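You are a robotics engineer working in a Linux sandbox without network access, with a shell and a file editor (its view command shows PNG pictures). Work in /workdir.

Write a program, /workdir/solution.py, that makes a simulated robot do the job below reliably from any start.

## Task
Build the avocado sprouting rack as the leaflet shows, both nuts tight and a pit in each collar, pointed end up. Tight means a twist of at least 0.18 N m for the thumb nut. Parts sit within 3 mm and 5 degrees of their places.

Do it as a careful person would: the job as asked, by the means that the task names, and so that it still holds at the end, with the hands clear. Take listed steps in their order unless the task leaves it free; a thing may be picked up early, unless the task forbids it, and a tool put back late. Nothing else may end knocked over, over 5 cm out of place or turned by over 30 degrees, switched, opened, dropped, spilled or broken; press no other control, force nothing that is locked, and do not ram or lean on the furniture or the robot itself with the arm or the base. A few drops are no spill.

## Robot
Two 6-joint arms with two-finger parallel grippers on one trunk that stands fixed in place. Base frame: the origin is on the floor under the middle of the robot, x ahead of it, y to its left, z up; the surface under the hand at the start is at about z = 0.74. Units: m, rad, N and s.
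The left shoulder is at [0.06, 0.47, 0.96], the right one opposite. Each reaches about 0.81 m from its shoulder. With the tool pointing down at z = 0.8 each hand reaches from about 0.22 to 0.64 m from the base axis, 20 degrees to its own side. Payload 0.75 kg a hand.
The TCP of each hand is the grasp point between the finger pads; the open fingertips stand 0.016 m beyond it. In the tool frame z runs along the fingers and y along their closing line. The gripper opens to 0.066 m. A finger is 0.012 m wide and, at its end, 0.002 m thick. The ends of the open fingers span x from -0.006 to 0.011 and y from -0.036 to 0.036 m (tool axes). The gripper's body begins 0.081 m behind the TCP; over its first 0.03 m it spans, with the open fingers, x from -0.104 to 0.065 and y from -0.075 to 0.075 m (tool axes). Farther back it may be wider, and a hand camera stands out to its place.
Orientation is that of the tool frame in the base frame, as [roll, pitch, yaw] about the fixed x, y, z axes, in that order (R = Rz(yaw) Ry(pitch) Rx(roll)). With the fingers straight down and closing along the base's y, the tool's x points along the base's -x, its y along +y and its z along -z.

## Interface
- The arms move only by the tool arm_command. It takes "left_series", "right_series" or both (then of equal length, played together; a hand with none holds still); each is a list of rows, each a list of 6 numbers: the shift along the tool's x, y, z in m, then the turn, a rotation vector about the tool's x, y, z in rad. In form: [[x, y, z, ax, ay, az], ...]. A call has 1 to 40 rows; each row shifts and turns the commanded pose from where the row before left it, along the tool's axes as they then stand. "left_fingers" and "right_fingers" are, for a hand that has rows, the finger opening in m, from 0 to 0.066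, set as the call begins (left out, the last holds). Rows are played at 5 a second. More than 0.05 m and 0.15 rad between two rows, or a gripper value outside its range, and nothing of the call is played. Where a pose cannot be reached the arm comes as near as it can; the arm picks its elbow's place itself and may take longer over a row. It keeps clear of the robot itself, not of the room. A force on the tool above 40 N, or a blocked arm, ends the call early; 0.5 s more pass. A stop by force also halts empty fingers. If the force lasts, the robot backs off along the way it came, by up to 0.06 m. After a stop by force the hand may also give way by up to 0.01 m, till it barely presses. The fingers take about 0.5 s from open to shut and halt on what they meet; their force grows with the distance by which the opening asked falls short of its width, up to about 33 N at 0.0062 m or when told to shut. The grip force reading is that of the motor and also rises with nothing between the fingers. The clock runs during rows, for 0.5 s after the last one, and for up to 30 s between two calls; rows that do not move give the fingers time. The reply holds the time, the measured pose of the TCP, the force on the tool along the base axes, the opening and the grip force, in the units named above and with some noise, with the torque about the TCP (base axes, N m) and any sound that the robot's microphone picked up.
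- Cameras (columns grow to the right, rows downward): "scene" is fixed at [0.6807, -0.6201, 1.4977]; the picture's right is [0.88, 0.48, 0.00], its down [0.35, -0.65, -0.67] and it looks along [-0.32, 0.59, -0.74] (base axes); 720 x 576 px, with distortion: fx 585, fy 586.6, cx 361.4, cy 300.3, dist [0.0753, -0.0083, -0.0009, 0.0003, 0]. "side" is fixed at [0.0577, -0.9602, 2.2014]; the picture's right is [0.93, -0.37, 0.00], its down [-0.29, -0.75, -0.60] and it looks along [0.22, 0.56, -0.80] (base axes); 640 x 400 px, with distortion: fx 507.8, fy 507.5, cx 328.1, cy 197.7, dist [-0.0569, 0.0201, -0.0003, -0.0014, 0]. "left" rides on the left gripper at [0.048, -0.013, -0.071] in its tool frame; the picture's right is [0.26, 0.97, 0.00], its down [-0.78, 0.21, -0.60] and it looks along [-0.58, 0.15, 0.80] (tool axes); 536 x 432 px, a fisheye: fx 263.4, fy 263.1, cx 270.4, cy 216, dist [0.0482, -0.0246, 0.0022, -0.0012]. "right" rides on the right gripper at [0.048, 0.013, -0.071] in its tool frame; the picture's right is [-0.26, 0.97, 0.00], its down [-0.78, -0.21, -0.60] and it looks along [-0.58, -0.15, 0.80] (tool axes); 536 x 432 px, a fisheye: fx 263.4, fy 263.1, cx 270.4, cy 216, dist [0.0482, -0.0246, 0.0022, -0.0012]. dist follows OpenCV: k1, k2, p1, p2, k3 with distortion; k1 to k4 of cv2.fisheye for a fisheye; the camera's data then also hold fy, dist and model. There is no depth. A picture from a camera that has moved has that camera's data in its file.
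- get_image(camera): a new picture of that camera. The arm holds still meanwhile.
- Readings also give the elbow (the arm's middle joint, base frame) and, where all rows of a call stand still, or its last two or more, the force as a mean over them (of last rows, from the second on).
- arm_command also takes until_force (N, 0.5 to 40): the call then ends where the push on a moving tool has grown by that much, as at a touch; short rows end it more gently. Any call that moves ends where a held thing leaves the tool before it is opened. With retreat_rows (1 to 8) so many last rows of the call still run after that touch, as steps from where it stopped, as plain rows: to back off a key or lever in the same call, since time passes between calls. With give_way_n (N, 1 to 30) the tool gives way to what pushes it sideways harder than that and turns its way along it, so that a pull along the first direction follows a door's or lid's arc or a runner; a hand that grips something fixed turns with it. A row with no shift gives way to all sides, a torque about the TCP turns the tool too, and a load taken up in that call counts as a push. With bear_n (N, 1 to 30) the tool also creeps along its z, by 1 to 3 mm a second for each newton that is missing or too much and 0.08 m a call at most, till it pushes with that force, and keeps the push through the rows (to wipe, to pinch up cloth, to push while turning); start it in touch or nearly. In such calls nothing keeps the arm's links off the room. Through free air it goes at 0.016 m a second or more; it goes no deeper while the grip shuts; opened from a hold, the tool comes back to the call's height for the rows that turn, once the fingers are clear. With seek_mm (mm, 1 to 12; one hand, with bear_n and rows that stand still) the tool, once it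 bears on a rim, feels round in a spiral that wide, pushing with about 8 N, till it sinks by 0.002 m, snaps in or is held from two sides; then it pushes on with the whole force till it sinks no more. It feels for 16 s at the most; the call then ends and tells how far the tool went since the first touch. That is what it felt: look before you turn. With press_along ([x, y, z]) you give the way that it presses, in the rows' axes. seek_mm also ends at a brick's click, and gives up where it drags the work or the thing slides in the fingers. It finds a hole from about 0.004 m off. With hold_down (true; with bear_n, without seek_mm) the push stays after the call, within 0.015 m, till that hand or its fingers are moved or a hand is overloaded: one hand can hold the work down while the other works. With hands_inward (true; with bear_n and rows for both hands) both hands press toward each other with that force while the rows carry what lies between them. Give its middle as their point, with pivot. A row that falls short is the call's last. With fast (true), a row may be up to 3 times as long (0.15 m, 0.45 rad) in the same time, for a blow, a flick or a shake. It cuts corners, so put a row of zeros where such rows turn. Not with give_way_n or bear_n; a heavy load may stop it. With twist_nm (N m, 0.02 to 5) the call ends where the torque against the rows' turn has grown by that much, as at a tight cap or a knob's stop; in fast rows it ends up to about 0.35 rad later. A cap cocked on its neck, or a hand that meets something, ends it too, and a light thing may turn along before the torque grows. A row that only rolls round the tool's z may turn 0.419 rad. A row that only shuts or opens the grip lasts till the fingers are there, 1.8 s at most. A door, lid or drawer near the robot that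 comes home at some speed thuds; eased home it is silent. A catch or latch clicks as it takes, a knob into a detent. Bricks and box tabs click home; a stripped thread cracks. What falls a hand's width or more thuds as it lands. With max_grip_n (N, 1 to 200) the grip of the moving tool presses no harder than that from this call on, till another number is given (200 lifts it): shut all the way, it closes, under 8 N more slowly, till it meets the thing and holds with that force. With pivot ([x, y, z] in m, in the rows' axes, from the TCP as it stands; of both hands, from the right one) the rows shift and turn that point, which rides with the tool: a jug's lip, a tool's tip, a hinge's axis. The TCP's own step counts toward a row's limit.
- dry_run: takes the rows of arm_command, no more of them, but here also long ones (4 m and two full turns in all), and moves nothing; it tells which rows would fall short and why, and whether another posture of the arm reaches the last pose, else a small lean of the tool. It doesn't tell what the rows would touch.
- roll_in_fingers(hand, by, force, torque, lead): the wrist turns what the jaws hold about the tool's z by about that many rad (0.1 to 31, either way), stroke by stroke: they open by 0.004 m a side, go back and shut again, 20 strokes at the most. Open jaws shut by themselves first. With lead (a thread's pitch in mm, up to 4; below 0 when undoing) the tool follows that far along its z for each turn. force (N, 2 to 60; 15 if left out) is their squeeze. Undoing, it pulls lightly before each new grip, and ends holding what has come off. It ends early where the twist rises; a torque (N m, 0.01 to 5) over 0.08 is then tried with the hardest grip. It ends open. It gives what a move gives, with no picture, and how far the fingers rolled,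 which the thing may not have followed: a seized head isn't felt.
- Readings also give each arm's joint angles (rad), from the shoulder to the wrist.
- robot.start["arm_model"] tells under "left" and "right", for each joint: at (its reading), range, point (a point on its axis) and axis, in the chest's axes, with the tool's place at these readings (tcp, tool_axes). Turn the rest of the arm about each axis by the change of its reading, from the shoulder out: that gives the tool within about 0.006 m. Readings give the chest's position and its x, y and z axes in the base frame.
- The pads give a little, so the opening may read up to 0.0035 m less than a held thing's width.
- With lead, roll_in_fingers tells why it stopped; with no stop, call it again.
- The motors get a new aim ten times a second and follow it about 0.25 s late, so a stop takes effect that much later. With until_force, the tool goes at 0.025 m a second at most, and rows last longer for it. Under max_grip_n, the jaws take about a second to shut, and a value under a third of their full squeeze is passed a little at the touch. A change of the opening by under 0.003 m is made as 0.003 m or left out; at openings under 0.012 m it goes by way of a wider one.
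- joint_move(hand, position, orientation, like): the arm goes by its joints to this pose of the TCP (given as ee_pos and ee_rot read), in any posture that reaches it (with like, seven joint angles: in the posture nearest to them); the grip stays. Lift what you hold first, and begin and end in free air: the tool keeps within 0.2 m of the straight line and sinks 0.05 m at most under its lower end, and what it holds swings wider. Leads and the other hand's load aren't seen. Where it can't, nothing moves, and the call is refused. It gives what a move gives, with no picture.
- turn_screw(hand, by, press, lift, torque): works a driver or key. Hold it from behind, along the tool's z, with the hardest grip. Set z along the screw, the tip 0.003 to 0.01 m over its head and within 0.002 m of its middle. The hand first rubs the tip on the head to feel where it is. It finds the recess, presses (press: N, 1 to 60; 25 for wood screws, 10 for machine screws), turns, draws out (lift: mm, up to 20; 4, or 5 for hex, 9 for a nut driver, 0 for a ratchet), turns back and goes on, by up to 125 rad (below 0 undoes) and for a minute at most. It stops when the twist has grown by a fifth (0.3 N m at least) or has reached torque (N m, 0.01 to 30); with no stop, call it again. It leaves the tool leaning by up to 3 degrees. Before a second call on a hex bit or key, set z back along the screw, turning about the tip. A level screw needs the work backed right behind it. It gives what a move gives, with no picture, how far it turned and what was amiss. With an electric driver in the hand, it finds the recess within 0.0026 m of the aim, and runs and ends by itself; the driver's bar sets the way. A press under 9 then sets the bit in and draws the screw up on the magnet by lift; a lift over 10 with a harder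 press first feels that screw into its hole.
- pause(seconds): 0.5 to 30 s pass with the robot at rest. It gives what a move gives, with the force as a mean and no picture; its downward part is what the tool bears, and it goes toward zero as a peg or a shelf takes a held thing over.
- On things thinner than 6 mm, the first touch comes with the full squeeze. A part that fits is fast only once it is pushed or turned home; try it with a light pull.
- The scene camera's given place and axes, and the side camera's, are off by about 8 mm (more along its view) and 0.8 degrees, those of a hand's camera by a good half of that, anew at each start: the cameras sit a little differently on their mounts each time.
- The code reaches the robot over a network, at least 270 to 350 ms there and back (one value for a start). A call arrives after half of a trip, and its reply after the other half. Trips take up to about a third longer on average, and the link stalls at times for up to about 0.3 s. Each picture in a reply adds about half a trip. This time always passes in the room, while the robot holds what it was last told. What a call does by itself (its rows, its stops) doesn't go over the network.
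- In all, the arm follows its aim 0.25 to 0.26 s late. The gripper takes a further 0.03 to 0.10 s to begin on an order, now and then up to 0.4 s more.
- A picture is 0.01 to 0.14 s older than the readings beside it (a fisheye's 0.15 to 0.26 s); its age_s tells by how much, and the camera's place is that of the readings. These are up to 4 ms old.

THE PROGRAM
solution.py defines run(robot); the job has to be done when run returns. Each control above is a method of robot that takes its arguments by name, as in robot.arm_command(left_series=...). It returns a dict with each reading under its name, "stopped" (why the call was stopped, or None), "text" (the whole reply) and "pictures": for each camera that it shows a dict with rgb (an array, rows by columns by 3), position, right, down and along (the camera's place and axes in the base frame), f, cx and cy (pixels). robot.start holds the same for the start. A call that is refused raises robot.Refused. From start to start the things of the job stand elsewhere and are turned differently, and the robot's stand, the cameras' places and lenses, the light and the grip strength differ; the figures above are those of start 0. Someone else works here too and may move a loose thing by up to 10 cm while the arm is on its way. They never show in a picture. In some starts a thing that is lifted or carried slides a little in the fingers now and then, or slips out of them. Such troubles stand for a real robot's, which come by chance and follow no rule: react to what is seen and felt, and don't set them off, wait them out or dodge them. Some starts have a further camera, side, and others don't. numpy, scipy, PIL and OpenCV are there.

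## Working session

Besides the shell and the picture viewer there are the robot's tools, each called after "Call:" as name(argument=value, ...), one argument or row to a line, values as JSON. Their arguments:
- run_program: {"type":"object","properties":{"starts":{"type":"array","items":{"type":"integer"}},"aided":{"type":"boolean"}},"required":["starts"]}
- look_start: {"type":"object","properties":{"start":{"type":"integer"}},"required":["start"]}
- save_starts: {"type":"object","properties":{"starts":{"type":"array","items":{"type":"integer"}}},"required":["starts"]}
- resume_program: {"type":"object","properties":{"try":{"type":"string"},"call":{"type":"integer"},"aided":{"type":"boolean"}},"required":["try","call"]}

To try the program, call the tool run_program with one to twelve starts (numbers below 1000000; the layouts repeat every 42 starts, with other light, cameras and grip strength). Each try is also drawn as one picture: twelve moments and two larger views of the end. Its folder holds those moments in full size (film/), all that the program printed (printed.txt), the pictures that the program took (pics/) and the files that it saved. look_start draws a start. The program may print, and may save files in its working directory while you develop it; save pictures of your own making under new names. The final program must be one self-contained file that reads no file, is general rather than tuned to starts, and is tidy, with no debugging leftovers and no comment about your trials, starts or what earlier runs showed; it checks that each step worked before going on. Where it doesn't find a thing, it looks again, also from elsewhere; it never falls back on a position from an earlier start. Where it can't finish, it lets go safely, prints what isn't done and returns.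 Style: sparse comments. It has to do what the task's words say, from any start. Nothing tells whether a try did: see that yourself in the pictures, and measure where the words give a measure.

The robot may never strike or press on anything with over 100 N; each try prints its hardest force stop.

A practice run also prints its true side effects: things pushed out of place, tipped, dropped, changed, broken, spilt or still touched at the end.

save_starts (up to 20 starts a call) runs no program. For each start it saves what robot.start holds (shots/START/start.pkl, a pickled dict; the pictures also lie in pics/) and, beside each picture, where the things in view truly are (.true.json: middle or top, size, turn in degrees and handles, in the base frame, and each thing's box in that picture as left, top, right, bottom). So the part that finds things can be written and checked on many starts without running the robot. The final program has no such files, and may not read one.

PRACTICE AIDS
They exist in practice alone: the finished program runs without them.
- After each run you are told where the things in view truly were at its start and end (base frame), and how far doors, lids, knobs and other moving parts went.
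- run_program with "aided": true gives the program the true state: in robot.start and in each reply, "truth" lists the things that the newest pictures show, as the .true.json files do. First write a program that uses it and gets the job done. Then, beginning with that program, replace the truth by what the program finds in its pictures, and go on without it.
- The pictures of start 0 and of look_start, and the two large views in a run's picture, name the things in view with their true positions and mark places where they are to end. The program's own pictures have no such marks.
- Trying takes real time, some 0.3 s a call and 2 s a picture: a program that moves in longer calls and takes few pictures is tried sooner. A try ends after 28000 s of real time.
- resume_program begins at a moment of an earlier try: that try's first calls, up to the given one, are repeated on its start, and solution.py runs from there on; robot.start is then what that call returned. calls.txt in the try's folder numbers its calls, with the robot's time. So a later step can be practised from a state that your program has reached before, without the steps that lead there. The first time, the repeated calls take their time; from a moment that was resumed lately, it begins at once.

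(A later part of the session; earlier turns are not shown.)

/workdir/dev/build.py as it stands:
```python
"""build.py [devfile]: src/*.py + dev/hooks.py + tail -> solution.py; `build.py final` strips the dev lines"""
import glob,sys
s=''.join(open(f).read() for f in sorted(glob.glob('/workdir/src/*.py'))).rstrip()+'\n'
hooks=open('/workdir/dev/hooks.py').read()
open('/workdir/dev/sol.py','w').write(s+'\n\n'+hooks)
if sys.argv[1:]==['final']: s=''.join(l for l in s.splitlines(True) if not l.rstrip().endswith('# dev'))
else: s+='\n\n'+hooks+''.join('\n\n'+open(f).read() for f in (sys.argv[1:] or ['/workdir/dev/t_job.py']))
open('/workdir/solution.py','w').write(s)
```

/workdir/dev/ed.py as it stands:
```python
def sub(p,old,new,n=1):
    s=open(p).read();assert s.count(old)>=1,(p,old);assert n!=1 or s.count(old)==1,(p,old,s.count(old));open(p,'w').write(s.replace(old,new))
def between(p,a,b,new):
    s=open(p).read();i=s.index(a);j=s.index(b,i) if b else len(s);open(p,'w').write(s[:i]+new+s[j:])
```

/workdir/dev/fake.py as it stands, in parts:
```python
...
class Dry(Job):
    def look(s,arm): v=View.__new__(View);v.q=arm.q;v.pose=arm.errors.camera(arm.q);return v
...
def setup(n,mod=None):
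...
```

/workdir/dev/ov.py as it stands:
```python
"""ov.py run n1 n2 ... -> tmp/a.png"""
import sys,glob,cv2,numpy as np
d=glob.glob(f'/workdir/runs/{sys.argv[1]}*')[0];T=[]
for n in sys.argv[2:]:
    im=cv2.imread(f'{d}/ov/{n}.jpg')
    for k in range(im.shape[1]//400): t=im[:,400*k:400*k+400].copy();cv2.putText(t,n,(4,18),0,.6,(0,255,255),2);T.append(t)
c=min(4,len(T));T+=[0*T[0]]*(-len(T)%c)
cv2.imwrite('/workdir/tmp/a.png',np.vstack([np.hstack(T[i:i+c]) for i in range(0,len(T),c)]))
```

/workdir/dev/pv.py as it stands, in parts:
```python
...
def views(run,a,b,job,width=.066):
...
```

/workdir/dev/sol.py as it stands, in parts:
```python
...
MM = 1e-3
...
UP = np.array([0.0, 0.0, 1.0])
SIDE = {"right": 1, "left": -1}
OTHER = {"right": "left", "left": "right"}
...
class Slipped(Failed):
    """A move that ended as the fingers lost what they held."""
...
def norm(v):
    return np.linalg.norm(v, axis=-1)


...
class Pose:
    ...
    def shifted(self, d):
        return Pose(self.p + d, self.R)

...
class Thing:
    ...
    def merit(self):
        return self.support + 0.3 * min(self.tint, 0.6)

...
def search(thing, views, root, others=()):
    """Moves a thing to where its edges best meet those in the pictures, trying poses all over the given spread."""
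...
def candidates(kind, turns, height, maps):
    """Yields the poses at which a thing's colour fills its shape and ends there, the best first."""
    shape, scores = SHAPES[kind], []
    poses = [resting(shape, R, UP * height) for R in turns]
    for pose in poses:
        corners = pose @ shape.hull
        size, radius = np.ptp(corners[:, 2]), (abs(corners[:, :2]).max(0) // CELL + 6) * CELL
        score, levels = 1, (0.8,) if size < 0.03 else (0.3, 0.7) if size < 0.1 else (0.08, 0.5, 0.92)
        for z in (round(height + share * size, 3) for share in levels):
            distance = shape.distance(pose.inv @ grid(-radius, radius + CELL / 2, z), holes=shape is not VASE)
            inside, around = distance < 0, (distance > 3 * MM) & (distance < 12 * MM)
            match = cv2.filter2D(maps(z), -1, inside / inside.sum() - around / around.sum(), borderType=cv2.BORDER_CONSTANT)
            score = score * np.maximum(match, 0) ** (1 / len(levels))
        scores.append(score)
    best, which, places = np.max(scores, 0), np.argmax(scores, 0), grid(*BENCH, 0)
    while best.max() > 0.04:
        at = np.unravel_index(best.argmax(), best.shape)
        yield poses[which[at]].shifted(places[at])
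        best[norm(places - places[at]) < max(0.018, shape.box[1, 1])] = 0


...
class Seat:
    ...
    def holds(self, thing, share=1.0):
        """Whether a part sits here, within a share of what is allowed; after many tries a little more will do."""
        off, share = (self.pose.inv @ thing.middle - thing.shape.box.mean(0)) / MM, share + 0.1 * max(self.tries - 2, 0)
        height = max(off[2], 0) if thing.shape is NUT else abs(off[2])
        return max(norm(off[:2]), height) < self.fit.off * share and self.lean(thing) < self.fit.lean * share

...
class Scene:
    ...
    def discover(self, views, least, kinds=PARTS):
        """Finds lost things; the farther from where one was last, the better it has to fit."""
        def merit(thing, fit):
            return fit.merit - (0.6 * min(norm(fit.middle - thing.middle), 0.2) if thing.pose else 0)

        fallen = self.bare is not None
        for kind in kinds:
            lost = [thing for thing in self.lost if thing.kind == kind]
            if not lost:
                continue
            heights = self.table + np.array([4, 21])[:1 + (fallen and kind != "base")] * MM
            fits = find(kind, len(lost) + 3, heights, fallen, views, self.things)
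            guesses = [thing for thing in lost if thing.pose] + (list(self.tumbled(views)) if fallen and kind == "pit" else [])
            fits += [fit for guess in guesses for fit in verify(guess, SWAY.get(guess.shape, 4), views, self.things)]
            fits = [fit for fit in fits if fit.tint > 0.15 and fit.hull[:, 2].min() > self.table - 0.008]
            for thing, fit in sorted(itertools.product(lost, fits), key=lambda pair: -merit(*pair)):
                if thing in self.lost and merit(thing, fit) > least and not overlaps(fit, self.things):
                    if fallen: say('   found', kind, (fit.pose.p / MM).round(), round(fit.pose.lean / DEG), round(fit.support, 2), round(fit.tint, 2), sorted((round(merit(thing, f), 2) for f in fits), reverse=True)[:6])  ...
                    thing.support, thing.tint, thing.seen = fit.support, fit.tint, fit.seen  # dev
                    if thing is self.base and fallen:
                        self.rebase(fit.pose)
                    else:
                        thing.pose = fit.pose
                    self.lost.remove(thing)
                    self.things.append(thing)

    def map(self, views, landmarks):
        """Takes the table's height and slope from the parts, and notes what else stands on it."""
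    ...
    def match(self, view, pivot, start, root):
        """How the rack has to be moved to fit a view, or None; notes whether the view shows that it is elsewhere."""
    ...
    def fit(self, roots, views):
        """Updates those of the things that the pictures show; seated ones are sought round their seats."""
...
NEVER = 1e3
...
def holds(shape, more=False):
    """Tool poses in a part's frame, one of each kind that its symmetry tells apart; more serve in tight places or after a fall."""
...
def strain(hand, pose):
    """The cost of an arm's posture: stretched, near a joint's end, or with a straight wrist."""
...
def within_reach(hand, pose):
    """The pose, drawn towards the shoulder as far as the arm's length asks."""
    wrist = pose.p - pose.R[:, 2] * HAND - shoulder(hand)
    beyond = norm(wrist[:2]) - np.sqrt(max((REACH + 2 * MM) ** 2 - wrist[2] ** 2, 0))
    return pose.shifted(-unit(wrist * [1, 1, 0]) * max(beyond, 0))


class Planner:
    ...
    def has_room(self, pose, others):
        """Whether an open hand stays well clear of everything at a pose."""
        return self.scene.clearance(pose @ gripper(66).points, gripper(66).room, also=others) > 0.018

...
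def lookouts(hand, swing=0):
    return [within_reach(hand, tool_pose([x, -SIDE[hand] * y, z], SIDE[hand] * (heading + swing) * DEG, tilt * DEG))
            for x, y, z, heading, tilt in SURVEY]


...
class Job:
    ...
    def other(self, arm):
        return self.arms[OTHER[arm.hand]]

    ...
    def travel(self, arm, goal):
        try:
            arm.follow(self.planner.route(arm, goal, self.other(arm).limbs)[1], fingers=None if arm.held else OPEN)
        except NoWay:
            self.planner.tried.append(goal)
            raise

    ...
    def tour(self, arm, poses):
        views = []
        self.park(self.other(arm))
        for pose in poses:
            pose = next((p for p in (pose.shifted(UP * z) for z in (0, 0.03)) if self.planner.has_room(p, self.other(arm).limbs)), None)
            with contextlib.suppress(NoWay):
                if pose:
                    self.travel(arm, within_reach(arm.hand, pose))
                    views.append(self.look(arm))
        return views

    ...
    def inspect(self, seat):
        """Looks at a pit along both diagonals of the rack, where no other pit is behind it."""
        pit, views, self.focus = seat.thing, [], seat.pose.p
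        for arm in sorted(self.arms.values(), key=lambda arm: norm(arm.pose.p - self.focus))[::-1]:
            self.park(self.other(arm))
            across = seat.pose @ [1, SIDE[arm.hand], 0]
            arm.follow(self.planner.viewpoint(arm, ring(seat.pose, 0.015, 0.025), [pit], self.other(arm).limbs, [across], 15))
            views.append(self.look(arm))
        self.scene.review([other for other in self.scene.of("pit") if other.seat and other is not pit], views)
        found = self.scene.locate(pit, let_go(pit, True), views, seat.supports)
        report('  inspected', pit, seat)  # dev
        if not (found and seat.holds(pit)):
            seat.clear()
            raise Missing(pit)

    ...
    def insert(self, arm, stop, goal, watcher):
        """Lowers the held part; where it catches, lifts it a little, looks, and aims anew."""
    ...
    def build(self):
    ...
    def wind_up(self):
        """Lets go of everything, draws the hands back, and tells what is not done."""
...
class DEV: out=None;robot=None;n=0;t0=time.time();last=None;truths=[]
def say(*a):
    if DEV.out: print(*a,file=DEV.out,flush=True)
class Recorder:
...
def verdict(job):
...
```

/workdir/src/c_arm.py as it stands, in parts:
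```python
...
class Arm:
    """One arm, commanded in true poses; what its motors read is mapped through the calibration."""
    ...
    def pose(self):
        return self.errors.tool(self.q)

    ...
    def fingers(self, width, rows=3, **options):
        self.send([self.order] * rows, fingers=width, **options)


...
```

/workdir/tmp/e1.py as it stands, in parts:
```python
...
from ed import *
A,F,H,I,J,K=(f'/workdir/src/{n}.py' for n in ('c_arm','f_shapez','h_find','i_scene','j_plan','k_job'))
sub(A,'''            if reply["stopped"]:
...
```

```bash
cd /workdir; for r in runs/032_start*; do grep -h "^pick\|TROUBLE\|  deliver\|EXTRA\|   found\|slid" $r/out.txt | awk -v r=${r##*_} '/^pick/{on=($NF>20)} /found/{f=$0} {if(on) printf "%s; ", $0} END{print ""}' | sed 's/  */ /g; s/pick /\n'${r##*_}' /g; s/TROUBLE/!!/g; s/ deliver [a-z]* by/ ->/g; s/\[0\.[0-9]*,[^]]*\]//g' ; done | grep -v '^$' | cut -c1-230 | head -60
```

```text
start10 pit by left cost 6.9 tilt 30 heading -94 lean 55; -> left to [420. 11. 868.] cost 3.7 seat; 
start10 pit by left cost 4.5 tilt 15 heading -147 lean 23; -> left to [437. 75. 868.] cost 1.0 seat; 
start10 pit by right cost 8.8 tilt 30 heading -80 lean 53; -> right to [421. 11. 868.] cost 3.8 seat; 
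start10 pit by left cost 4.8 tilt 15 heading -132 lean 22; -> left to [437. 76. 868.] cost 3.3 seat; 
start12 pit by right cost 7.7 tilt 30 heading 9 lean 53; -> right to [ 453. -167. 871.] cost 3.4 seat; 
start13 pit by right cost 6.0 tilt 30 heading 86 lean 52; -> right to [ 401. -118. 866.] cost 3.7 seat; 
start13 pit by left cost 8.2 tilt 30 heading -32 lean 39; -> left to [401. 15. 867.] cost 4.2 seat; 
start13 pit by right cost 6.7 tilt 30 heading -19 lean 51; -> right to [ 402. -120. 867.] cost 3.9 seat; 
start14 post by right cost 17.4 tilt 110 heading 2 lean 92; !! the post is not where it should be; found post [ 592. -540. 767.] 94 0.51 0.59 [np.float64(0.69), np.float64(0.66), np.float64(0.65), np.float64(0.63), np.float64(0.62
start14 post by right cost 19.3 tilt 110 heading 2 lean 94; !! the post is not where it should be; found post [ 592. -538. 768.] 96 0.48 0.56 [np.float64(0.65), np.float64(0.65), np.float64(0.59), np.float64(0.57), np.float64(0.56
start14 post by right cost 19.5 tilt 110 heading -0 lean 96; !! the post is not where it should be; found post [ 593. -539. 766.] 92 0.52 0.56 [np.float64(0.69), np.float64(0.68), np.float64(0.67), np.float64(0.65), np.float64(0.6
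start14 post by right cost 19.3 tilt 110 heading 2 lean 92; !! the post is not where it should be; found post [ 591. -542. 768.] 93 0.5 0.57 [np.float64(0.67), np.float64(0.62), np.float64(0.62), np.float64(0.61), np.float64(0.61)
start14 post by right cost 21.0 tilt 110 heading -3 lean 93; !! the post is not where it should be; found post [ 591. -547. 769.] 94 0.5 0.57 [np.float64(0.66), np.float64(0.65), np.float64(0.63), np.float64(0.59), np.float64(0.59
start14 post by right cost 22.3 tilt 110 heading -3 lean 94; !! the post is not where it should be; found post [ 602. -553. 759.] 91 0.53 0.56 [np.float64(0.69), np.float64(0.68), np.float64(0.63), np.float64(0.6), np.float64(0.57
start14 post by right cost 23.4 tilt 110 heading -4 lean 91; !! the post is not where it should be; found post [ 589. -548. 766.] 91 0.51 0.46 [np.float64(0.64), np.float64(0.64), np.float64(0.63), np.float64(0.62), np.float64(0.5
start14 post by right cost 19.2 tilt 90 heading -16 lean 91; !! the post is not where it should be; found post [ 588. -557. 768.] 97 0.5 0.47 [np.float64(0.64), np.float64(0.64), np.float64(0.63), np.float64(0.56), np.float64(0.56
start14 post by right cost 22.8 tilt 130 heading 180 lean 97; !! the post is not where it should be; found post [ 595. -559. 761.] 92 0.53 0.5 [np.float64(0.68), np.float64(0.66), np.float64(0.6), np.float64(0.59), np.float64(0.57
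start14 post by right cost 23.3 tilt 110 heading -4 lean 92; !! the post is not where it should be; found post [ 587. -556. 768.] 96 0.51 0.46 [np.float64(0.64), np.float64(0.63), np.float64(0.61), np.float64(0.57), np.float64(0.5
start14 post by right cost 23.2 tilt 130 heading 180 lean 96; !! the post is not where it should be; found post [ 584. -571. 768.] 95 0.51 0.47 [np.float64(0.64), np.float64(0.64), np.float64(0.61), np.float64(0.61), np.float64(0.
start14 post by right cost 24.0 tilt 110 heading -3 lean 95; !! the post is not where it should be; found post [ 584. -580. 763.] 85 0.52 0.47 [np.float64(0.66), np.float64(0.65), np.float64(0.6), np.float64(0.6), np.float64(0.58)
start14 post by right cost 19.5 tilt 90 heading -3 lean 85; !! the post is not where it should be; found post [ 580. -585. 767.] 93 0.5 0.47 [np.float64(0.64), np.float64(0.63), np.float64(0.59), np.float64(0.59), np.float64(0.58)
start14 post by right cost 21.9 tilt 90 heading -6 lean 93; !! the post is not where it should be; found post [ 583. -587. 765.] 93 0.49 0.51 [np.float64(0.64), np.float64(0.64), np.float64(0.63), np.float64(0.61), np.float64(0.57
start14 post by right cost 24.2 tilt 90 heading -7 lean 93; !! the post is not where it should be; !! a post is missing; found post [ 579. -586. 769.] 96 0.49 0.54 [np.float64(0.65), np.float64(0.62), np.float64(0.59), np.float64(
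start14 post by right cost 25.4 tilt 110 heading -3 lean 96; !! the post is not where it should be; 
start16 pit by left cost 7.3 tilt 30 heading -14 lean 58; -> left to [480. 25. 868.] cost 3.9 seat; 
start16 pit by left cost 9.1 tilt 15 heading 19 lean 21; -> left to [481. 25. 868.] cost 3.5 seat; 
start16 pit by right cost 9.3 tilt 30 heading 54 lean 54; -> right to [485. -40. 868.] cost 3.4 seat; 
start18 pit by left cost 3.8 tilt 15 heading -97 lean 30; -> left to [392. 50. 867.] cost 1.3 seat; 
start18 pit by right cost 4.5 tilt 15 heading -160 lean 30; -> right to [390. -14. 868.] cost 2.6 seat; 
start18 pit by right cost 33.0 tilt 90 heading 132 lean 98; !! the right arm stopped in row 3 (right hand): the held thing left the tool; the commanded pose is now the measured one; found pit [325. -35. 760.] 93 0.84 0.86 [np.floa
start18 pit by right cost 28.4 tilt 90 heading -93 lean 93; -> right to [302. -24. 758.] cost 13.2 spot lean 90; 
start18 pit by right cost 6.9 tilt 50 heading -154 lean 90; !! the pit is not where it should be; found pit [305. -30. 759.] 96 0.84 0.8 [np.float64(1.02), np.float64(1.02), np.float64(0.7), np.float64(0.64), np.float64(0.6), np.f
start18 pit by right cost 9.0 tilt 50 heading 33 lean 96; !! the right arm stopped in row 1 (right hand): the held thing left the tool; the commanded pose is now the measured one; 
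start18 pit by right cost 9.7 tilt 45 heading 35 lean 97; !! the pit is not where it should be; found pit [ 309. -156. 762.] 98 0.9 0.81 [np.float64(1.02), np.float64(0.65), np.float64(0.6), np.float64(0.58), np.float64(0.54), np.
start18 pit by right cost 8.2 tilt 45 heading -15 lean 98; !! the pit is not where it should be; found pit [ 312. -144. 760.] 95 0.92 0.82 [np.float64(1.09), np.float64(1.09), np.float64(1.07), np.float64(0.7), np.float64(0.66), n
start18 pit by right cost 7.6 tilt 50 heading 165 lean 95; !! the pit is not where it should be; 
start2 pit by left cost 4.8 tilt 15 heading -118 lean 22; -> left to [478. 168. 869.] cost 2.0 seat; 
start2 pit by right cost 7.4 tilt 30 heading 44 lean 51; -> right to [489. -31. 867.] cost 3.4 seat; 
start2 pit by left cost 7.9 tilt 40 heading 71 lean 62; -> left to [478. 170. 868.] cost 4.4 seat; 
start4 pit by right cost 6.6 tilt 15 heading 87 lean 25; -> right to [ 475. -131. 864.] cost 1.1 seat; 
start5 pit by left cost 3.8 tilt 15 heading -148 lean 28; -> left to [403. 57. 866.] cost 1.2 seat; 
start5 pit by right cost 7.0 tilt 30 heading 53 lean 56; -> right to [409. -76. 865.] cost 3.5 seat; 
start6 vase by right cost 13.5 tilt 135 heading 64 lean 180; -> right to [ 250. -420. 760.] cost 11.7 spot lean 90; !! the vase is not where it should be; !! a vase is missing; !! a vase is missing; !! a vase is missing; !! a vase
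start8 pit by right cost 8.0 tilt 30 heading 44 lean 51; -> right to [501. -93. 866.] cost 3.0 seat; 
start9 pit by left cost 5.8 tilt 30 heading -65 lean 41; -> left to [437. 65. 865.] cost 3.1 seat; 
start9 pit by left cost 8.5 tilt 45 heading 165 lean 29; -> left to [442. -0. 866.] cost 4.8 seat; 
```

```bash
cd /workdir; cat > dev/g10.py <<'E'
import re,glob,sys
for f in sorted(sum((glob.glob(f'/workdir/runs/{r}_*/out.txt') for r in sys.argv[1:]),[]),key=lambda f:(int(f.split('start')[1].split('/')[0]),f)):
    L=open(f).read().split('\n');out=[];last=''
    for i,l in enumerate(L):
        if l.startswith('EXTRA'): break
        if l.startswith(('pick','  deliver','tighten')): last=l.split()[0][0]+':'+l.split()[1]
        if l.startswith('TROUBLE'):
            t=l[8:];k='SLIP' if 'left the' in t else 'miss' if 'not where' in t else 'stuck' if 'go in' in t else 'reach' if 'reach' in t else 'noway' if 'no free' in t else t[:30]
            fd=[]
            for m in L[i+1:i+400]:
                if m.startswith('--- check') or m.startswith('TROUBLE'): break
                if x:=re.match(r'\s+found (\w+) \[(.*?)\] (\d+)',m): fd.append(x[1]+('@'+x[3] if int(x[3])>15 else ''))
            out.append(f"{k}({last}>{'+'.join(fd)})")
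        if 'slid' in l: out.append('slid('+last+')')
    print(f.split('/')[3][1:].replace('_start','/'),' '.join(out[:9]),'...' if len(out)>9 else '')
E
python3 dev/g10.py 030 031 032 | cut -c1-250
```

```text
30/0 slid(d:vase) 
31/0  
30/1 miss(d:pit>) miss(p:pit>pit) 
31/1  
30/2 miss(p:nut>nut) SLIP(p:pit>pit) 
31/2  
32/2 miss(p:nut>nut) 
31/3 miss(p:red>red) 
30/4 miss(d:nut>nut) reach(d:blue>) SLIP(p:red>red) miss(d:red>red) reach(d:pit>) SLIP(d:pit>pit@96) reach(d:pit>) slid(d:pit) no hand can bring a pit to its(d:pit>) ...
31/4 SLIP(d:blue>blue@179) SLIP(d:blue>blue@179) no hand can bring a pit to its(d:pit>) SLIP(d:pit>pit@30) no hand can bring a pit to its(d:pit>) no hand can bring a pit to its(d:pit>) no hand can bring a pit to its(d:pit>) no hand can bring a pit to
32/4 miss(p:nut>nut) reach(d:yellow>) 
32/5 miss(p:blue>blue) 
30/6 SLIP(p:rail>rail) 
32/6 SLIP(d:vase>vase@180) miss(d:vase>) a vase is missing(d:vase>) a vase is missing(d:vase>) a vase is missing(d:vase>) a vase is missing(d:vase>) a vase is missing(d:vase>) a vase is missing(d:vase>) a vase is missing(d:vase>) ...
31/7 miss(p:rail>base+rail) 
30/8 SLIP(p:nut>nut) SLIP(p:yellow>yellow) miss(p:red>red) 
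31/8 slid(d:vase) miss(p:red>red) SLIP(d:pit>pit@100) 
32/8 stuck(d:post>base) 
30/9 stuck(d:post>base) slid(d:pit) miss(d:pit>pit) 
32/9  
30/10  
32/10  
31/11 miss(p:yellow>yellow) SLIP(d:pit>pit) 
30/12 SLIP(p:rail>rail) 
31/12  
32/12 SLIP(p:red>red) 
32/13  
32/14 miss(t:by>) miss(t:by>) miss(t:by>nut) miss(d:nut>) SLIP(d:nut>nut+rail+post) miss(d:post>base) miss(d:post>) a post is missing(d:post>post@92) miss(p:post>post@94) ...
30/15 stuck(d:post>base) 
31/15 miss(p:white>white) no hand can bring a pit to its(d:pit>) 
32/16 reach(d:white>) stuck(d:red>) miss(p:pit>pit) 
30/17 slid(d:nut) miss(d:pit>) miss(d:pit>) slid(d:pit) the pit cannot be set down as (d:pit>) the pit cannot be set down as (d:pit>) the pit cannot be set down as (d:pit>) the pit cannot be set down as (d:pit>) the pit cannot be set down as (d:pit>)
31/17 no hand can bring a pit to its(d:pit>) 
32/18 miss(p:nut>nut) reach(d:red>) 
30/19 reach(d:pit>) miss(d:pit>pit) 
31/19 miss(p:nut>nut) no hand can bring a pit to its(d:pit>) no hand can bring a pit to its(d:pit>) slid(d:pit) no hand can bring a pit to its(d:pit>) no hand can bring a pit to its(d:pit>) no hand can bring a pit to its(d:pit>) 
```

```bash
cd /workdir; for s in 8; do awk '/^pick post/{n++} n>=1' runs/032_start$s/out.txt | grep -v "route\|shut" | awk '/TROUBLE/{t=NR} {a[NR]=$0} t&&NR>t+12{exit} END{for(i=(t>62?t-62:1);i<=NR;i++)print a[i]}' | cut -c1-170; done
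```

```text
      align 2.5 0.56/208 [-0.  -0.   0.1] [ 0.  -0.  -0.1] [ 0.9  0.3 -0.3]
      align 3.0 0.68/221 [ 2.4 -5.4 -1.1] [-0.2  0.4 -0.3] [ 0.6  0.2 -0.1]
      fit#98 base 0.62/427/0.56 [0.0 -0.0 -0.0] [0.0 0.0 -0.0] | post 0.64/294/0.47 [-0.0 0.0 0.0] [0.2 0.1 0.1]
    gap [ 0.8  1.6 14.3]
      settled 2 [ 1.4 -1.1 -0.3]
      align 2.5 0.60/210 [-0.1 -0.1  0. ] [ 0.  -0.   0.3] [ 0.6  0.2 -0.1]
      align 3.0 0.68/229 [ 2.4 -5.6 -1.6] [-0.3  0.2 -0.6] [ 0.9  0.1 -0.1]
      fit#104 base 0.65/439/0.52 [0.0 -0.0 0.0] [0.0 0.0 -0.0] | post 0.64/293/0.47 [0.0 -0.0 -0.0] [-0.1 -0.0 0.1]
      settled 7 [-1.7 -0.4 -3.2]
    sunk to 10: [ 2.3 -0.2 15.6] 2.4 [-4.2, -2.3, 1.1]
    sunk to 6: [ 4.4  0.5 15.4] 6.8 [-2.5, -0.1, 5.5]
      align 2.5 0.56/207 [ 0.1 -0.2 -0.1] [ 0.   0.  -0.1] [ 0.9  0.1 -0.1]
      align 3.0 0.67/227 [ 2.6 -5.7 -1.5] [-0.2  0.2 -0.4] [ 0.6 -0.1 -0.1]
      fit#117 base 0.61/433/0.55 [-0.0 -0.0 0.0] [0.0 0.0 -0.0] | post 0.62/289/0.48 [-0.0 0.0 0.0] [0.2 -0.0 -0.1]
    gap [ 6.3  1.5 15.7]
      settled 2 [ 1.  -0.5  0.1]
      align 2.5 0.58/209 [-0.3  0.1  0.1] [-0.  -0.  -0.1] [ 0.6 -0.1 -0.1]
      align 3.0 0.68/230 [ 3.  -5.3 -1.4] [-0.3  0.4 -0.3] [-0. -0.  0.]
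      fit#122 base 0.62/436/0.57 [0.0 -0.0 0.0] [0.0 0.0 -0.0] | post 0.64/291/0.49 [0.0 -0.2 0.0] [0.0 -0.0 -0.0]
      settled 2 [ 0.3 -0.1  1. ]
    sunk to 10: [-0.4 -0.1 15.3] 2.7 [-2.8, -3.1, 1.3]
    sunk to 6: [ 0.4  1.  14.3] 5.3 [-4.9, -4.2, 3.9]
      align 2.5 0.58/203 [ 0.4  0.2 -0.2] [ 0.  -0.   0.1] [-0. -0.  0.]
      align 3.0 0.69/224 [ 2.2 -5.1 -0.5] [-0.1  0.5 -0.4] [ 0.4  0.2 -0.2]
      fit#129 base 0.63/424/0.55 [0.0 -0.0 0.0] [0.0 0.0 -0.0] | post 0.67/290/0.47 [0.0 0.1 0.0] [-0.1 0.0 0.0]
    gap [ 0.3  0.4 14.8]
      settled 0 [-0.7 -0.1 -1.2]
      align 2.5 0.60/205 [-0.1 -0.   0.5] [-0.  0.  0.] [ 0.4  0.2 -0.2]
      align 3.0 0.65/228 [ 2.6 -5.8 -1.6] [-0.2  0.3 -0.5] [0.4 0.1 0.2]
      fit#132 base 0.63/434/0.55 [0.0 -0.0 0.0] [0.0 0.0 -0.0] | post 0.64/295/0.47 [0.0 0.1 -0.0] [-0.1 -0.0 0.0]
      settled 3 [ 0.3 -0.1  0.6]
    sunk to 10: [ 0.1  0.1 14.7] 1.5 [-3.0, -2.9, 1.3]
    sunk to 6: [ 0.2  0.7 14.4] 4.8 [0.0, -0.5, 4.6]
    sunk to 4: [ 0.2  0.8 14.3] 7.4 [-1.2, -3.4, 7.2]
      align 2.5 0.57/206 [ 0.1 -0.2 -0.3] [-0.  -0.  -0.1] [0.4 0.1 0.2]
      align 3.0 0.66/219 [ 2.5 -4.7 -1.3] [-0.3  0.5 -0.4] [ 0.2 -0.1 -0. ]
      fit#141 base 0.61/429/0.58 [0.0 -0.0 -0.0] [0.0 0.0 -0.0] | post 0.65/293/0.49 [-0.0 -0.2 0.0] [0.1 0.0 -0.0]
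    gap [-0.1  1.8 14.8]
      settled 2 [ 0.7 -0.1  2.9]
      align 2.5 0.62/208 [-0.1 -0.1 -0.3] [ 0.  0. -0.] [ 0.2 -0.1 -0. ]
      align 3.0 0.65/231 [ 2.9 -5.2 -1.5] [-0.4  0.3 -0.4] [-0.  -0.1 -0.3]
      fit#147 base 0.64/445/0.52 [0.0 -0.0 -0.0] [0.0 0.0 -0.0] | post 0.62/296/0.45 [0.0 -0.0 -0.0] [-0.1 -0.0 -0.0]
      settled 7 [-0.7 -0.2 -0.9]
    sunk to 10: [ 1.4 -1.  15.5] 4.8 [-5.8, -4.4, 2.6]
    sunk to 6: [ 1.   0.9 14.7] 8.2 [-0.4, -0.5, 6.0]
      align 2.5 0.61/201 [0.3 0.1 0.1] [ 0.  0. -0.] [-0.  -0.1 -0.3]
      align 3.0 0.61/218 [ 2.  -5.8 -1.8] [-0.4 -0.3 -0.5] [ 0.1  0.  -0.2]
      fit#160 base 0.62/423/0.57 [0.0 -0.0 0.0] [0.0 0.0 -0.0] | post 0.63/293/0.50 [0.0 0.0 -0.0] [-0.3 0.0 -0.0]
    gap [-0.8  0.1 13.8]
      settled 0 [ 0.6 -0.4 -0.7]
      align 2.5 0.58/208 [-0.3 -0.1  0.3] [-0. -0. -0.] [ 0.1  0.  -0.2]
      align 3.0 0.67/228 [ 3.1 -6.  -2.3] [-0.4  0.1 -0.4] [-0.3 -0.1  0.1]
      fit#163 base 0.62/439/0.57 [-0.0 -0.0 0.0] [0.0 0.0 0.0] | post 0.64/293/0.54 [0.0 0.2 0.0] [0.3 -0.0 -0.0]
      settled 4 [0.3 0.  1.6]
    sunk to 10: [ 0.9  0.1 15.6] 2.0 [-4.2, -3.2, 2.0]
    sunk to 6: [ 1.9  0.8 15.4] 4.5 [-5.0, -3.6, 4.5]
    sunk to 4: [ 2.6  1.7 15.5] 4.4 [-3.7, -3.4, 4.4]
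    sunk to -2: [ 4.6  3.1 15.4] 6.9 [-5.8, -4.3, 6.9]
      align 2.5 0.56/204 [ 0.1 -0.  -0.2] [ 0.  -0.   0.1] [-0.3 -0.1  0.1]
      align 3.0 0.68/226 [ 3.  -6.2 -2.1] [-0.3  0.1 -0.4] [-0.  -0.1 -0.1]
      fit#174 base 0.61/432/0.58 [-0.0 -0.0 0.0] [0.0 0.0 0.0] | post 0.62/290/0.50 [-0.0 0.2 0.0] [-0.0 0.0 0.1]
    gap [ 6.6  4.1 15.8]
TROUBLE the post does not go in
   lost base [ 502. -126.  738.] 0.61 432 0.58
   found base [ 500. -127.  739.] 1 0.68 0.89 [np.float64(0.86), np.float64(0.85), np.float64(0.65), np.float64(0.64), np.float64(0.53)]
      fit#187 blue 0.74/662/0.89 [0.2 -0.0 0.5] [-0.1 -0.0 0.1]
      fit#187 red 0.72/354/0.92 [0.1 -0.5 0.4] [-0.1 -0.1 -0.1]
--- checkpoint 187 t=374.7 real=464
  deliver post by right to [492.  24. 746.] cost 3.2 seat
      align 2.5 0.64/249 [ 1.1  0.5 -0.8] [-0.  -0.  -0.2] [0. 0. 0.]
      align 3.0 0.68/206 [-1.  -1.  -0.3] [ 0.1 -0.1  0.2] [ 0.4  0.4 -0.6]
      fit#192 base 0.65/452/0.91 [-0.0 0.0 -0.0] [0.0 -0.0 0.0] | post 0.75/266/0.48 [0.3 -0.2 -0.4] [-0.0 0.6 -1.3]
      settled 2 [-1.3 -0.8 -2.2]
      align 2.5 0.58/233 [-0.5 -0.2  0.3] [ 0.  -0.   0.1] [ 0.4  0.4 -0.6]
      align 3.0 0.69/192 [-0.7 -1.6 -0.9] [-0.  -0.1  0.1] [ 0.2  0.2 -0.3]
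      fit#198 base 0.62/429/0.87 [0.0 0.0 -0.0] [-0.0 -0.0 -0.0] | post 0.72/266/0.37 [-0.3 0.0 0.2] [0.1 -0.2 -0.2]
```

```bash
cd /workdir; for s in 4 16 18; do grep -B7 -A3 "TROUBLE out of" runs/032_start$s/out.txt | head -11 | cut -c1-170; echo; done
```

```text
      settled 4 [-0.3 -0.6 -0.9]
    sunk to -2: [ 2.7 -1.4  6.4] 4.2 [-3.1, 3.2, 4.9]
    sunk to -4: [ 4.5 -0.4  3.1] 8.4 [0.6, -0.2, 9.1]
      align 2.5 0.50/385 [ 0.2  0.  -0.1] [-0.  0. -0.] [ 0.7 -0.   0.1]
      align 3.0 0.81/61 [0.6 0.5 0.7] [ 0.2  0.1 -0.4] [ 0.7  0.  -0.1]
      fit#668 vase 0.44/167/0.49 [0.2 1.0 0.1] [0.1 0.1 0.0] | yellow 0.59/330/0.63 [0.3 -0.3 1.1] [-7.3 -4.7 -0.5]
    gap [ 6.7 -3.7  7.5]
TROUBLE out of the left arm's reach
    route right level 0.135 slack 2 rows 17 ways (0, 1)
    route right level 0.135 slack 2 rows 21 ways (1, 0)
    route right level 0.135 slack -0 rows 28 ways (0, 0)

      fit#676 vase 0.50/38/0.46 [-0.0 -0.7 0.1] [-0.2 -0.1 0.1] | white 0.60/339/0.54 [0.0 -0.0 0.2] [-0.0 -0.4 0.0]
      settled 4 [0.1 0.7 0.2]
    sunk to -2: [3. 3. 7.] 9.4 [0.7, 0.7, 7.1]
      align 2.5 0.52/300 [0.  0.5 0.2] [ 0.  -0.   0.2] [ 0.1 -0.6 -0.1]
      align 3.0 0.58/282 [ 0.3  0.5 -0.7] [ 0.  -0.1 -0.2] [ 0.1 -0.1  0.1]
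      fit#684 vase 0.50/43/0.51 [1.3 1.0 -0.1] [-0.0 0.2 -0.5] | white 0.61/333/0.45 [0.5 0.5 0.5] [5.3 -6.1 -0.3]
    gap [4.6 2.7 7.7]
TROUBLE out of the right arm's reach
    route left level 0.135 slack 0 rows 17 ways (0, 0)
    route left level 0.135 slack 7 rows 14 ways (0, 0)
    route left level 0.135 slack 11 rows 32 ways (0, 0)

      settled 1 [ 0.5 -0.3  0.8]
    sunk to -2: [ 2.8 -2.   4.2] 9.5 [-0.2, 0.1, 9.6]
      align 2.5 0.44/352 [ 1.  -0.6  0.4] [-0. -0. -0.] [ 0.1  0.3 -0.3]
      align 3.0 0.60/464 [ 0.8  4.  -1.5] [-0.2  1.3 -0.3] [ 0.9 -0.3  0. ]
      fit#744 vase 0.46/154/0.64 [-0.2 1.8 -0.5] [0.5 0.3 0.3] | red 0.36/354/0.67 [1.3 -1.3 2.8] [-1.3 -0.5 0.4]
      fit#744 vase 0.58/129/0.65 [-0.3 0.4 0.2] [-0.0 0.3 -0.4] | red 0.62/348/0.70 [-0.3 0.5 1.9] [-7.7 -5.7 -0.1]
    gap [ 3.7 -4.   6. ]
TROUBLE out of the left arm's reach
    route right level 0.135 slack 1 rows 8 ways (0, 1)
    route right level 0.22 slack 1 rows 43 ways (2, 2)
   [#751 arm_command] None ['right hand out of reach, approached as far as the arm can: row 3 (row 3: the arm would meet the other arm; short by 0.024 m and 0.0 rad)']
```

```bash
cd /workdir; cat > dev/g11.py <<'E'
import re,glob,sys,collections,numpy as np
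C=collections.defaultdict(collections.Counter);X=collections.defaultdict(list);big=[]
for f in sorted(sum((glob.glob(f'/workdir/runs/{r}_*/out.txt') for r in sys.argv[1:]),[])):
    k=None;n=0
    for l in open(f):
        if m:=re.match(r'  deliver (\w+) by (\w+).* seat',l): k=m[1] if m[1] not in('red','blue','white','yellow') else 'collar';n=0;first=True
        elif l.startswith('    gap'): n+=1
        elif k and (m:=re.match(r'\s+align 3.0 ([\d.]+)/(\d+) \[(.*?)\]',l)) and first:
            v=np.array(m[3].split(),float);X[k].append(np.linalg.norm(v));first=False
            if np.linalg.norm(v)>4 and k=='post': big.append((f.split('/')[3],v.tolist()))
        elif k and l.startswith(('--- check','TROUBLE')):
            if k!='pit': C[k][str(n)+('!' if l[0]=='T' else '')]+=1
            k=None
for k in C: print(k,sorted(C[k].items()),np.percentile(X[k],[50,90,97,100]).round(1))
print(big)
E
python3 dev/g11.py 030 031 032; grep -n "align" runs/032_start8/out.txt | head -8 | cut -c1-120;  grep -n "deliver post\|^pick post" runs/032_start8/out.txt | head; python3 dev/ov.py 032_start8 98 192
```

```text
post [('0!', 1), ('1', 48), ('2', 15), ('3', 4), ('4', 2), ('5', 2), ('6', 1), ('6!', 3)] [2.5 4.2 6.  6.9]
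rail [('1', 33), ('2', 2), ('3', 1)] [2.7 3.9 4.3 4.5]
nut [('0', 1), ('0!', 1), ('1', 58), ('2', 5), ('3', 3), ('4', 5)] [1.7 3.1 4.  4.4]
vase [('0', 2), ('0!', 1), ('1', 127), ('2', 12)] [1.8 3.7 4.1 5.8]
collar [('0!', 1), ('1', 117), ('1!', 1), ('2', 11), ('2!', 3), ('3', 4), ('4', 3), ('5', 1), ('6!', 1)] [1.7 3.1 4.1 4.9]
[('030_start12', [-0.0, -4.8, -2.5]), ('030_start8', [2.7, -5.5, -1.4]), ('031_start11', [-3.2, 1.5, 2.2]), ('031_start12', [-0.4, -4.8, -3.0]), ('031_start12', [-5.1, 1.9, 2.7]), ('031_start19', [-3.2, 2.2, 1.4]), ('031_start2', [-3.2, -2.6, 1.7]), ('032_start12', [0.3, -4.7, -2.2]), ('032_start12', [-3.5, 1.6, 1.6]), ('032_start2', [-3.0, -2.5, 1.6]), ('032_start8', [2.3, -6.0, -2.5])]
47:      align 2.5 0.70/194 [1.6 0.4 0.2] [ 0.  -0.  -0.5] [0. 0. 0.]
48:      align 3.0 0.69/235 [ 2.3 -6.  -2.5] [-0.3 -0.1 -0. ] [0.2 0.3 0.1]
51:      align 2.5 0.57/206 [ 0.   0.1 -0.5] [-0.   0.   0.3] [0.2 0.3 0.1]
52:      align 3.0 0.64/226 [ 2.1 -6.1 -2.1] [-0.4 -0.2 -0.6] [ 0.9  0.3 -0.3]
56:      align 2.5 0.56/208 [-0.  -0.   0.1] [ 0.  -0.  -0.1] [ 0.9  0.3 -0.3]
57:      align 3.0 0.68/221 [ 2.4 -5.4 -1.1] [-0.2  0.4 -0.3] [ 0.6  0.2 -0.1]
61:      align 2.5 0.60/210 [-0.1 -0.1  0. ] [ 0.  -0.   0.3] [ 0.6  0.2 -0.1]
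62:      align 3.0 0.68/229 [ 2.4 -5.6 -1.6] [-0.3  0.2 -0.6] [ 0.9  0.1 -0.1]
37:pick post by right cost 5.1 tilt 45 heading -92 lean 0
44:  deliver post by right to [493.  25. 746.] cost 3.1 seat
129:  deliver post by right to [492.  24. 746.] cost 3.2 seat
178:pick post by right cost 0.0 tilt 0 heading -2 lean 0
185:  deliver post by right to [ 509. -279.  747.] cost 0.0 seat
```

View /workdir/tmp/a.png

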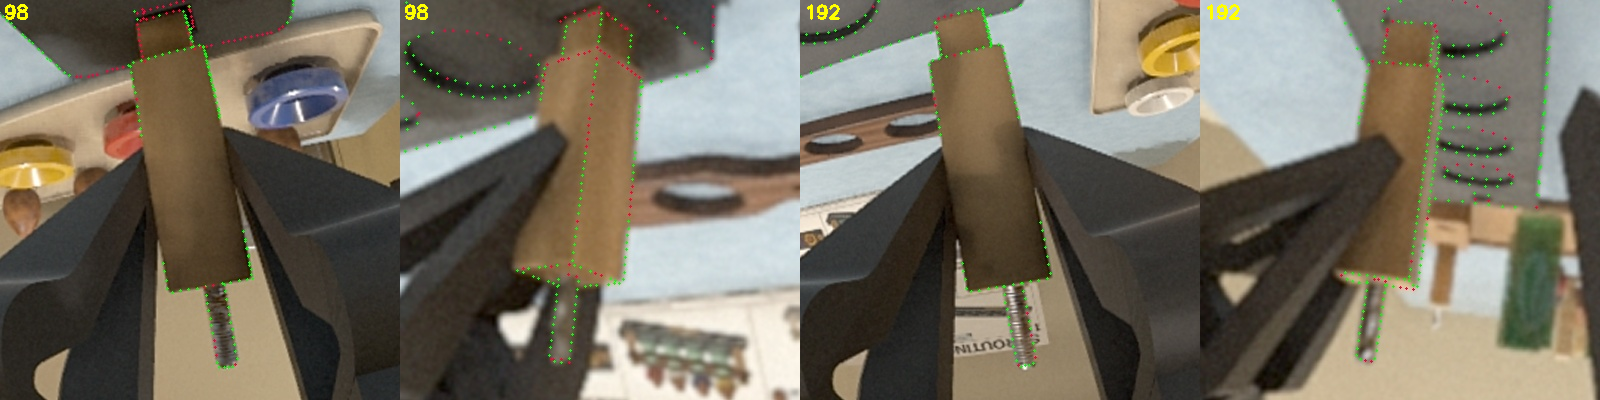

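```bash
cd /workdir; cat > dev/g12.py <<'E'
import re,glob,sys
for f in sorted(sum((glob.glob(f'/workdir/runs/{r}_*/out.txt') for r in sys.argv[1:]),[])):
    C={int(l.split()[0]):l for l in open(f.replace('out.txt','calls.log'))}
    last=''
    for l in open(f):
        if l.startswith(('pick','tighten')): last=l.split()[1]
        if (m:=re.match(r'\s+\[#(\d+) arm_command\] stopped in row (\d+) \((\w+) hand\): the held',l)) and last!='by':
            n,h=int(m[1]),m[3];g=lambda n,k:eval(re.search(k+r': (\[.*?\]|[\d.]+)',C[n].split('|')[1])[1])
            k=max(i for i in C if i<n and f"'{h}_fingers': 0.0," in C[i]);d=[round((a-b)*1e3) for a,b in zip(g(n,h+'_ee_pos'),g(k,h+'_ee_pos'))]
            print(f.split('/')[3],last,h,'row',m[2],'calls',n-k,'dt',round(g(n,' t')-g(k,' t'),1),'moved',d,'z',g(n,h+'_ee_pos')[2],re.findall(r'(thud\w*|sound[^;]{0,50})',C[n])[:1])
E
python3 dev/g12.py 027 028 029 030 031 032 | cut -c1-160
```

```text
Traceback (most recent call last):
  File "/workdir/dev/g12.py", line 9, in <module>
    k=max(i for i in C if i<n and f"'{h}_fingers': 0.0," in C[i]);d=[round((a-b)*1e3) for a,b in zip(g(n,h+'_ee_pos'),g(k,h+'_ee_pos'))]
ValueError: max() iterable argument is empty
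```

```bash
cd /workdir; sed -i "s/k=max(i for i in C if i<n and f\"'{h}_fingers': 0.0,\" in C\[i\])/k=max(i for i in C if i<n and 'max_grip_n' in C[i])/" dev/g12.py; python3 dev/g12.py 027 028 029 030 031 032 | cut -c1-160
```

```text
029_start0 blue left row 7 calls 1 dt 2.5 moved [1, -1, 25] z 0.7997 []
029_start4 post right row 33 calls 2 dt 9.9 moved [-112, 299, 60] z 0.8636 ['thud']
030_start12 rail right row 7 calls 1 dt 2.0 moved [-2, -1, 16] z 0.7775 []
030_start12 pit right row 3 calls 2 dt 4.6 moved [-1, 0, 24] z 0.9282 []
030_start2 pit left row 6 calls 1 dt 3.2 moved [0, -2, 27] z 0.9279 []
030_start4 red left row 6 calls 1 dt 2.0 moved [0, -1, 20] z 0.7931 []
030_start4 pit right row 2 calls 14 dt 30.7 moved [15, 76, 12] z 0.9116 []
030_start6 rail left row 7 calls 1 dt 2.3 moved [-4, 4, 15] z 0.7761 []
030_start6 pit right row 6 calls 1 dt 2.3 moved [1, 1, 27] z 0.9285 []
030_start8 nut right row 5 calls 1 dt 2.4 moved [1, -1, 21] z 0.7928 []
030_start8 yellow left row 7 calls 1 dt 2.9 moved [-1, 0, 21] z 0.796 []
031_start11 pit right row 5 calls 2 dt 4.9 moved [2, -1, 105] z 0.877 []
031_start12 pit right row 7 calls 1 dt 2.4 moved [-2, -1, 19] z 0.9213 []
031_start3 pit right row 7 calls 1 dt 2.6 moved [1, 2, 29] z 0.9266 []
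031_start4 blue left row 22 calls 2 dt 8.2 moved [90, -139, 149] z 0.9205 []
031_start4 blue left row 7 calls 2 dt 4.6 moved [-1, 4, 134] z 0.891 []
031_start4 pit left row 3 calls 2 dt 4.5 moved [-3, 3, 22] z 0.9269 []
031_start8 pit right row 5 calls 2 dt 4.3 moved [-3, -4, 95] z 0.8684 []
031_start8 pit right row 7 calls 1 dt 2.8 moved [0, 0, 27] z 0.9307 []
032_start12 red left row 6 calls 1 dt 2.0 moved [-1, 0, 20] z 0.7945 []
032_start12 pit right row 7 calls 1 dt 2.3 moved [1, 2, 28] z 0.7996 []
032_start14 nut left row 7 calls 20 dt 65.6 moved [-92, -23, 51] z 0.9189 []
032_start18 pit right row 3 calls 1 dt 1.8 moved [-2, 2, 12] z 0.787 []
032_start18 pit right row 1 calls 44 dt 177.2 moved [0, -4, -41] z 0.79 []
032_start6 vase right row 4 calls 2 dt 3.9 moved [-2, -1, 85] z 0.9373 []
```

```bash
cd /workdir; cat > tmp/e2.py <<'E'
import sys;sys.path.insert(0,'/workdir/dev')
from ed import *
A,F,H,I,J,K=(f'/workdir/src/{n}.py' for n in ('c_arm','f_shapez','h_find','i_scene','j_plan','k_job'))
sub(I,'min(norm(fit.middle - thing.middle), 0.2)','min(norm(fit.middle - thing.middle), 0.4)')
sub(K,'        if not (found and seat.holds(pit)):','        if not (found and pit.support > 0.52 and seat.holds(pit)):')
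between(K,'        for pose in poses:\n            pose = next','        return views','''        for pose in poses:
            higher = (within_reach(arm.hand, pose.shifted(UP * z)) for z in (0, 0.03))
            if pose := next((p for p in higher if self.planner.has_room(p, self.other(arm).limbs)), None):
                with contextlib.suppress(NoWay):
                    self.travel(arm, pose)
                    views.append(self.look(arm))
''')
sub(I,"sorted((round(merit(thing, f), 2) for f in fits)","sorted((round(float(merit(thing, f)), 2) for f in fits)")
E
python3 tmp/e2.py; cat > dev/t_drop.py <<'E'
class Lab(Job):
    rng=np.random.default_rng(sum(map(ord,os.getcwd()))*7+1);rows=None;last=None
    P={'vase':.12,'rail':.45,'post':.3,'nut':.3,'pit':.25}
    def lift(s,arm):
        if s.stop is None and Lab.last is not arm.held:
            Lab.rows=None
            if s.rng.random()<s.P.get(arm.held.kind,.25): Lab.rows=int(s.rng.choice([s.rng.integers(3,7),s.rng.integers(8,32)],p=[.35,.65]));Lab.last=arm.held
        Job.lift(s,arm)
    def measure(s,*a):
        Lab.rows=None;return Job.measure(s,*a)
_plain=Arm.send
def _dropping(s,orders,*a,**k):
    if s.held and Lab.rows is not None:
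        if Lab.rows<len(orders):
            n,Lab.rows=Lab.rows,None
            _plain(s,orders[:max(n,1)],*a,**k);say('DROP',s.held.kind,(s.held.pose.p/MM).round());s.fingers(s.width+.012);s.fingers(0,5)
            raise Slipped('dropped on purpose: left the tool')
        Lab.rows-=len(orders)
    return _plain(s,orders,*a,**k)
Arm.send=_dropping
def run(robot):
    DEV.out=open('out.txt','w');DEV.t0=time.time();DEV.robot=Recorder(robot);job=Lab(DEV.robot)
    try: job.build()
    except Exception: say(traceback.format_exc());print(traceback.format_exc()[-100:])
    try: Lab.rows=None;job.wind_up();verdict(job)
    except Exception: say(traceback.format_exc());print(traceback.format_exc()[-100:])
    say('END',job.rig.last['t'],round(time.time()-DEV.t0),round(time.process_time()))
E
python3 dev/build.py dev/t_drop.py; cat > dev/g13.py <<'E'
from fake import *
J,R=setup(0);J.scene.things=[]
for h in SIDE:
    o=J.arms[OTHER[h]].limbs
    for sw in (0,-25,25,-20,20): print(h,sw,[i for i,p in enumerate(lookouts(h,sw)) if not J.planner.has_room(p,o)],[i for i,p in enumerate(lookouts(h,sw)) if strain(h,p)>=NEVER])
E
cd dev; python3 g13.py
```

```text
right 0 [] []
right -25 [] [10]
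right 25 [] []
right -20 [] []
right 20 [] []
left 0 [] []
left -25 [] [10]
left 25 [] []
left -20 [] []
left 20 [] []
```

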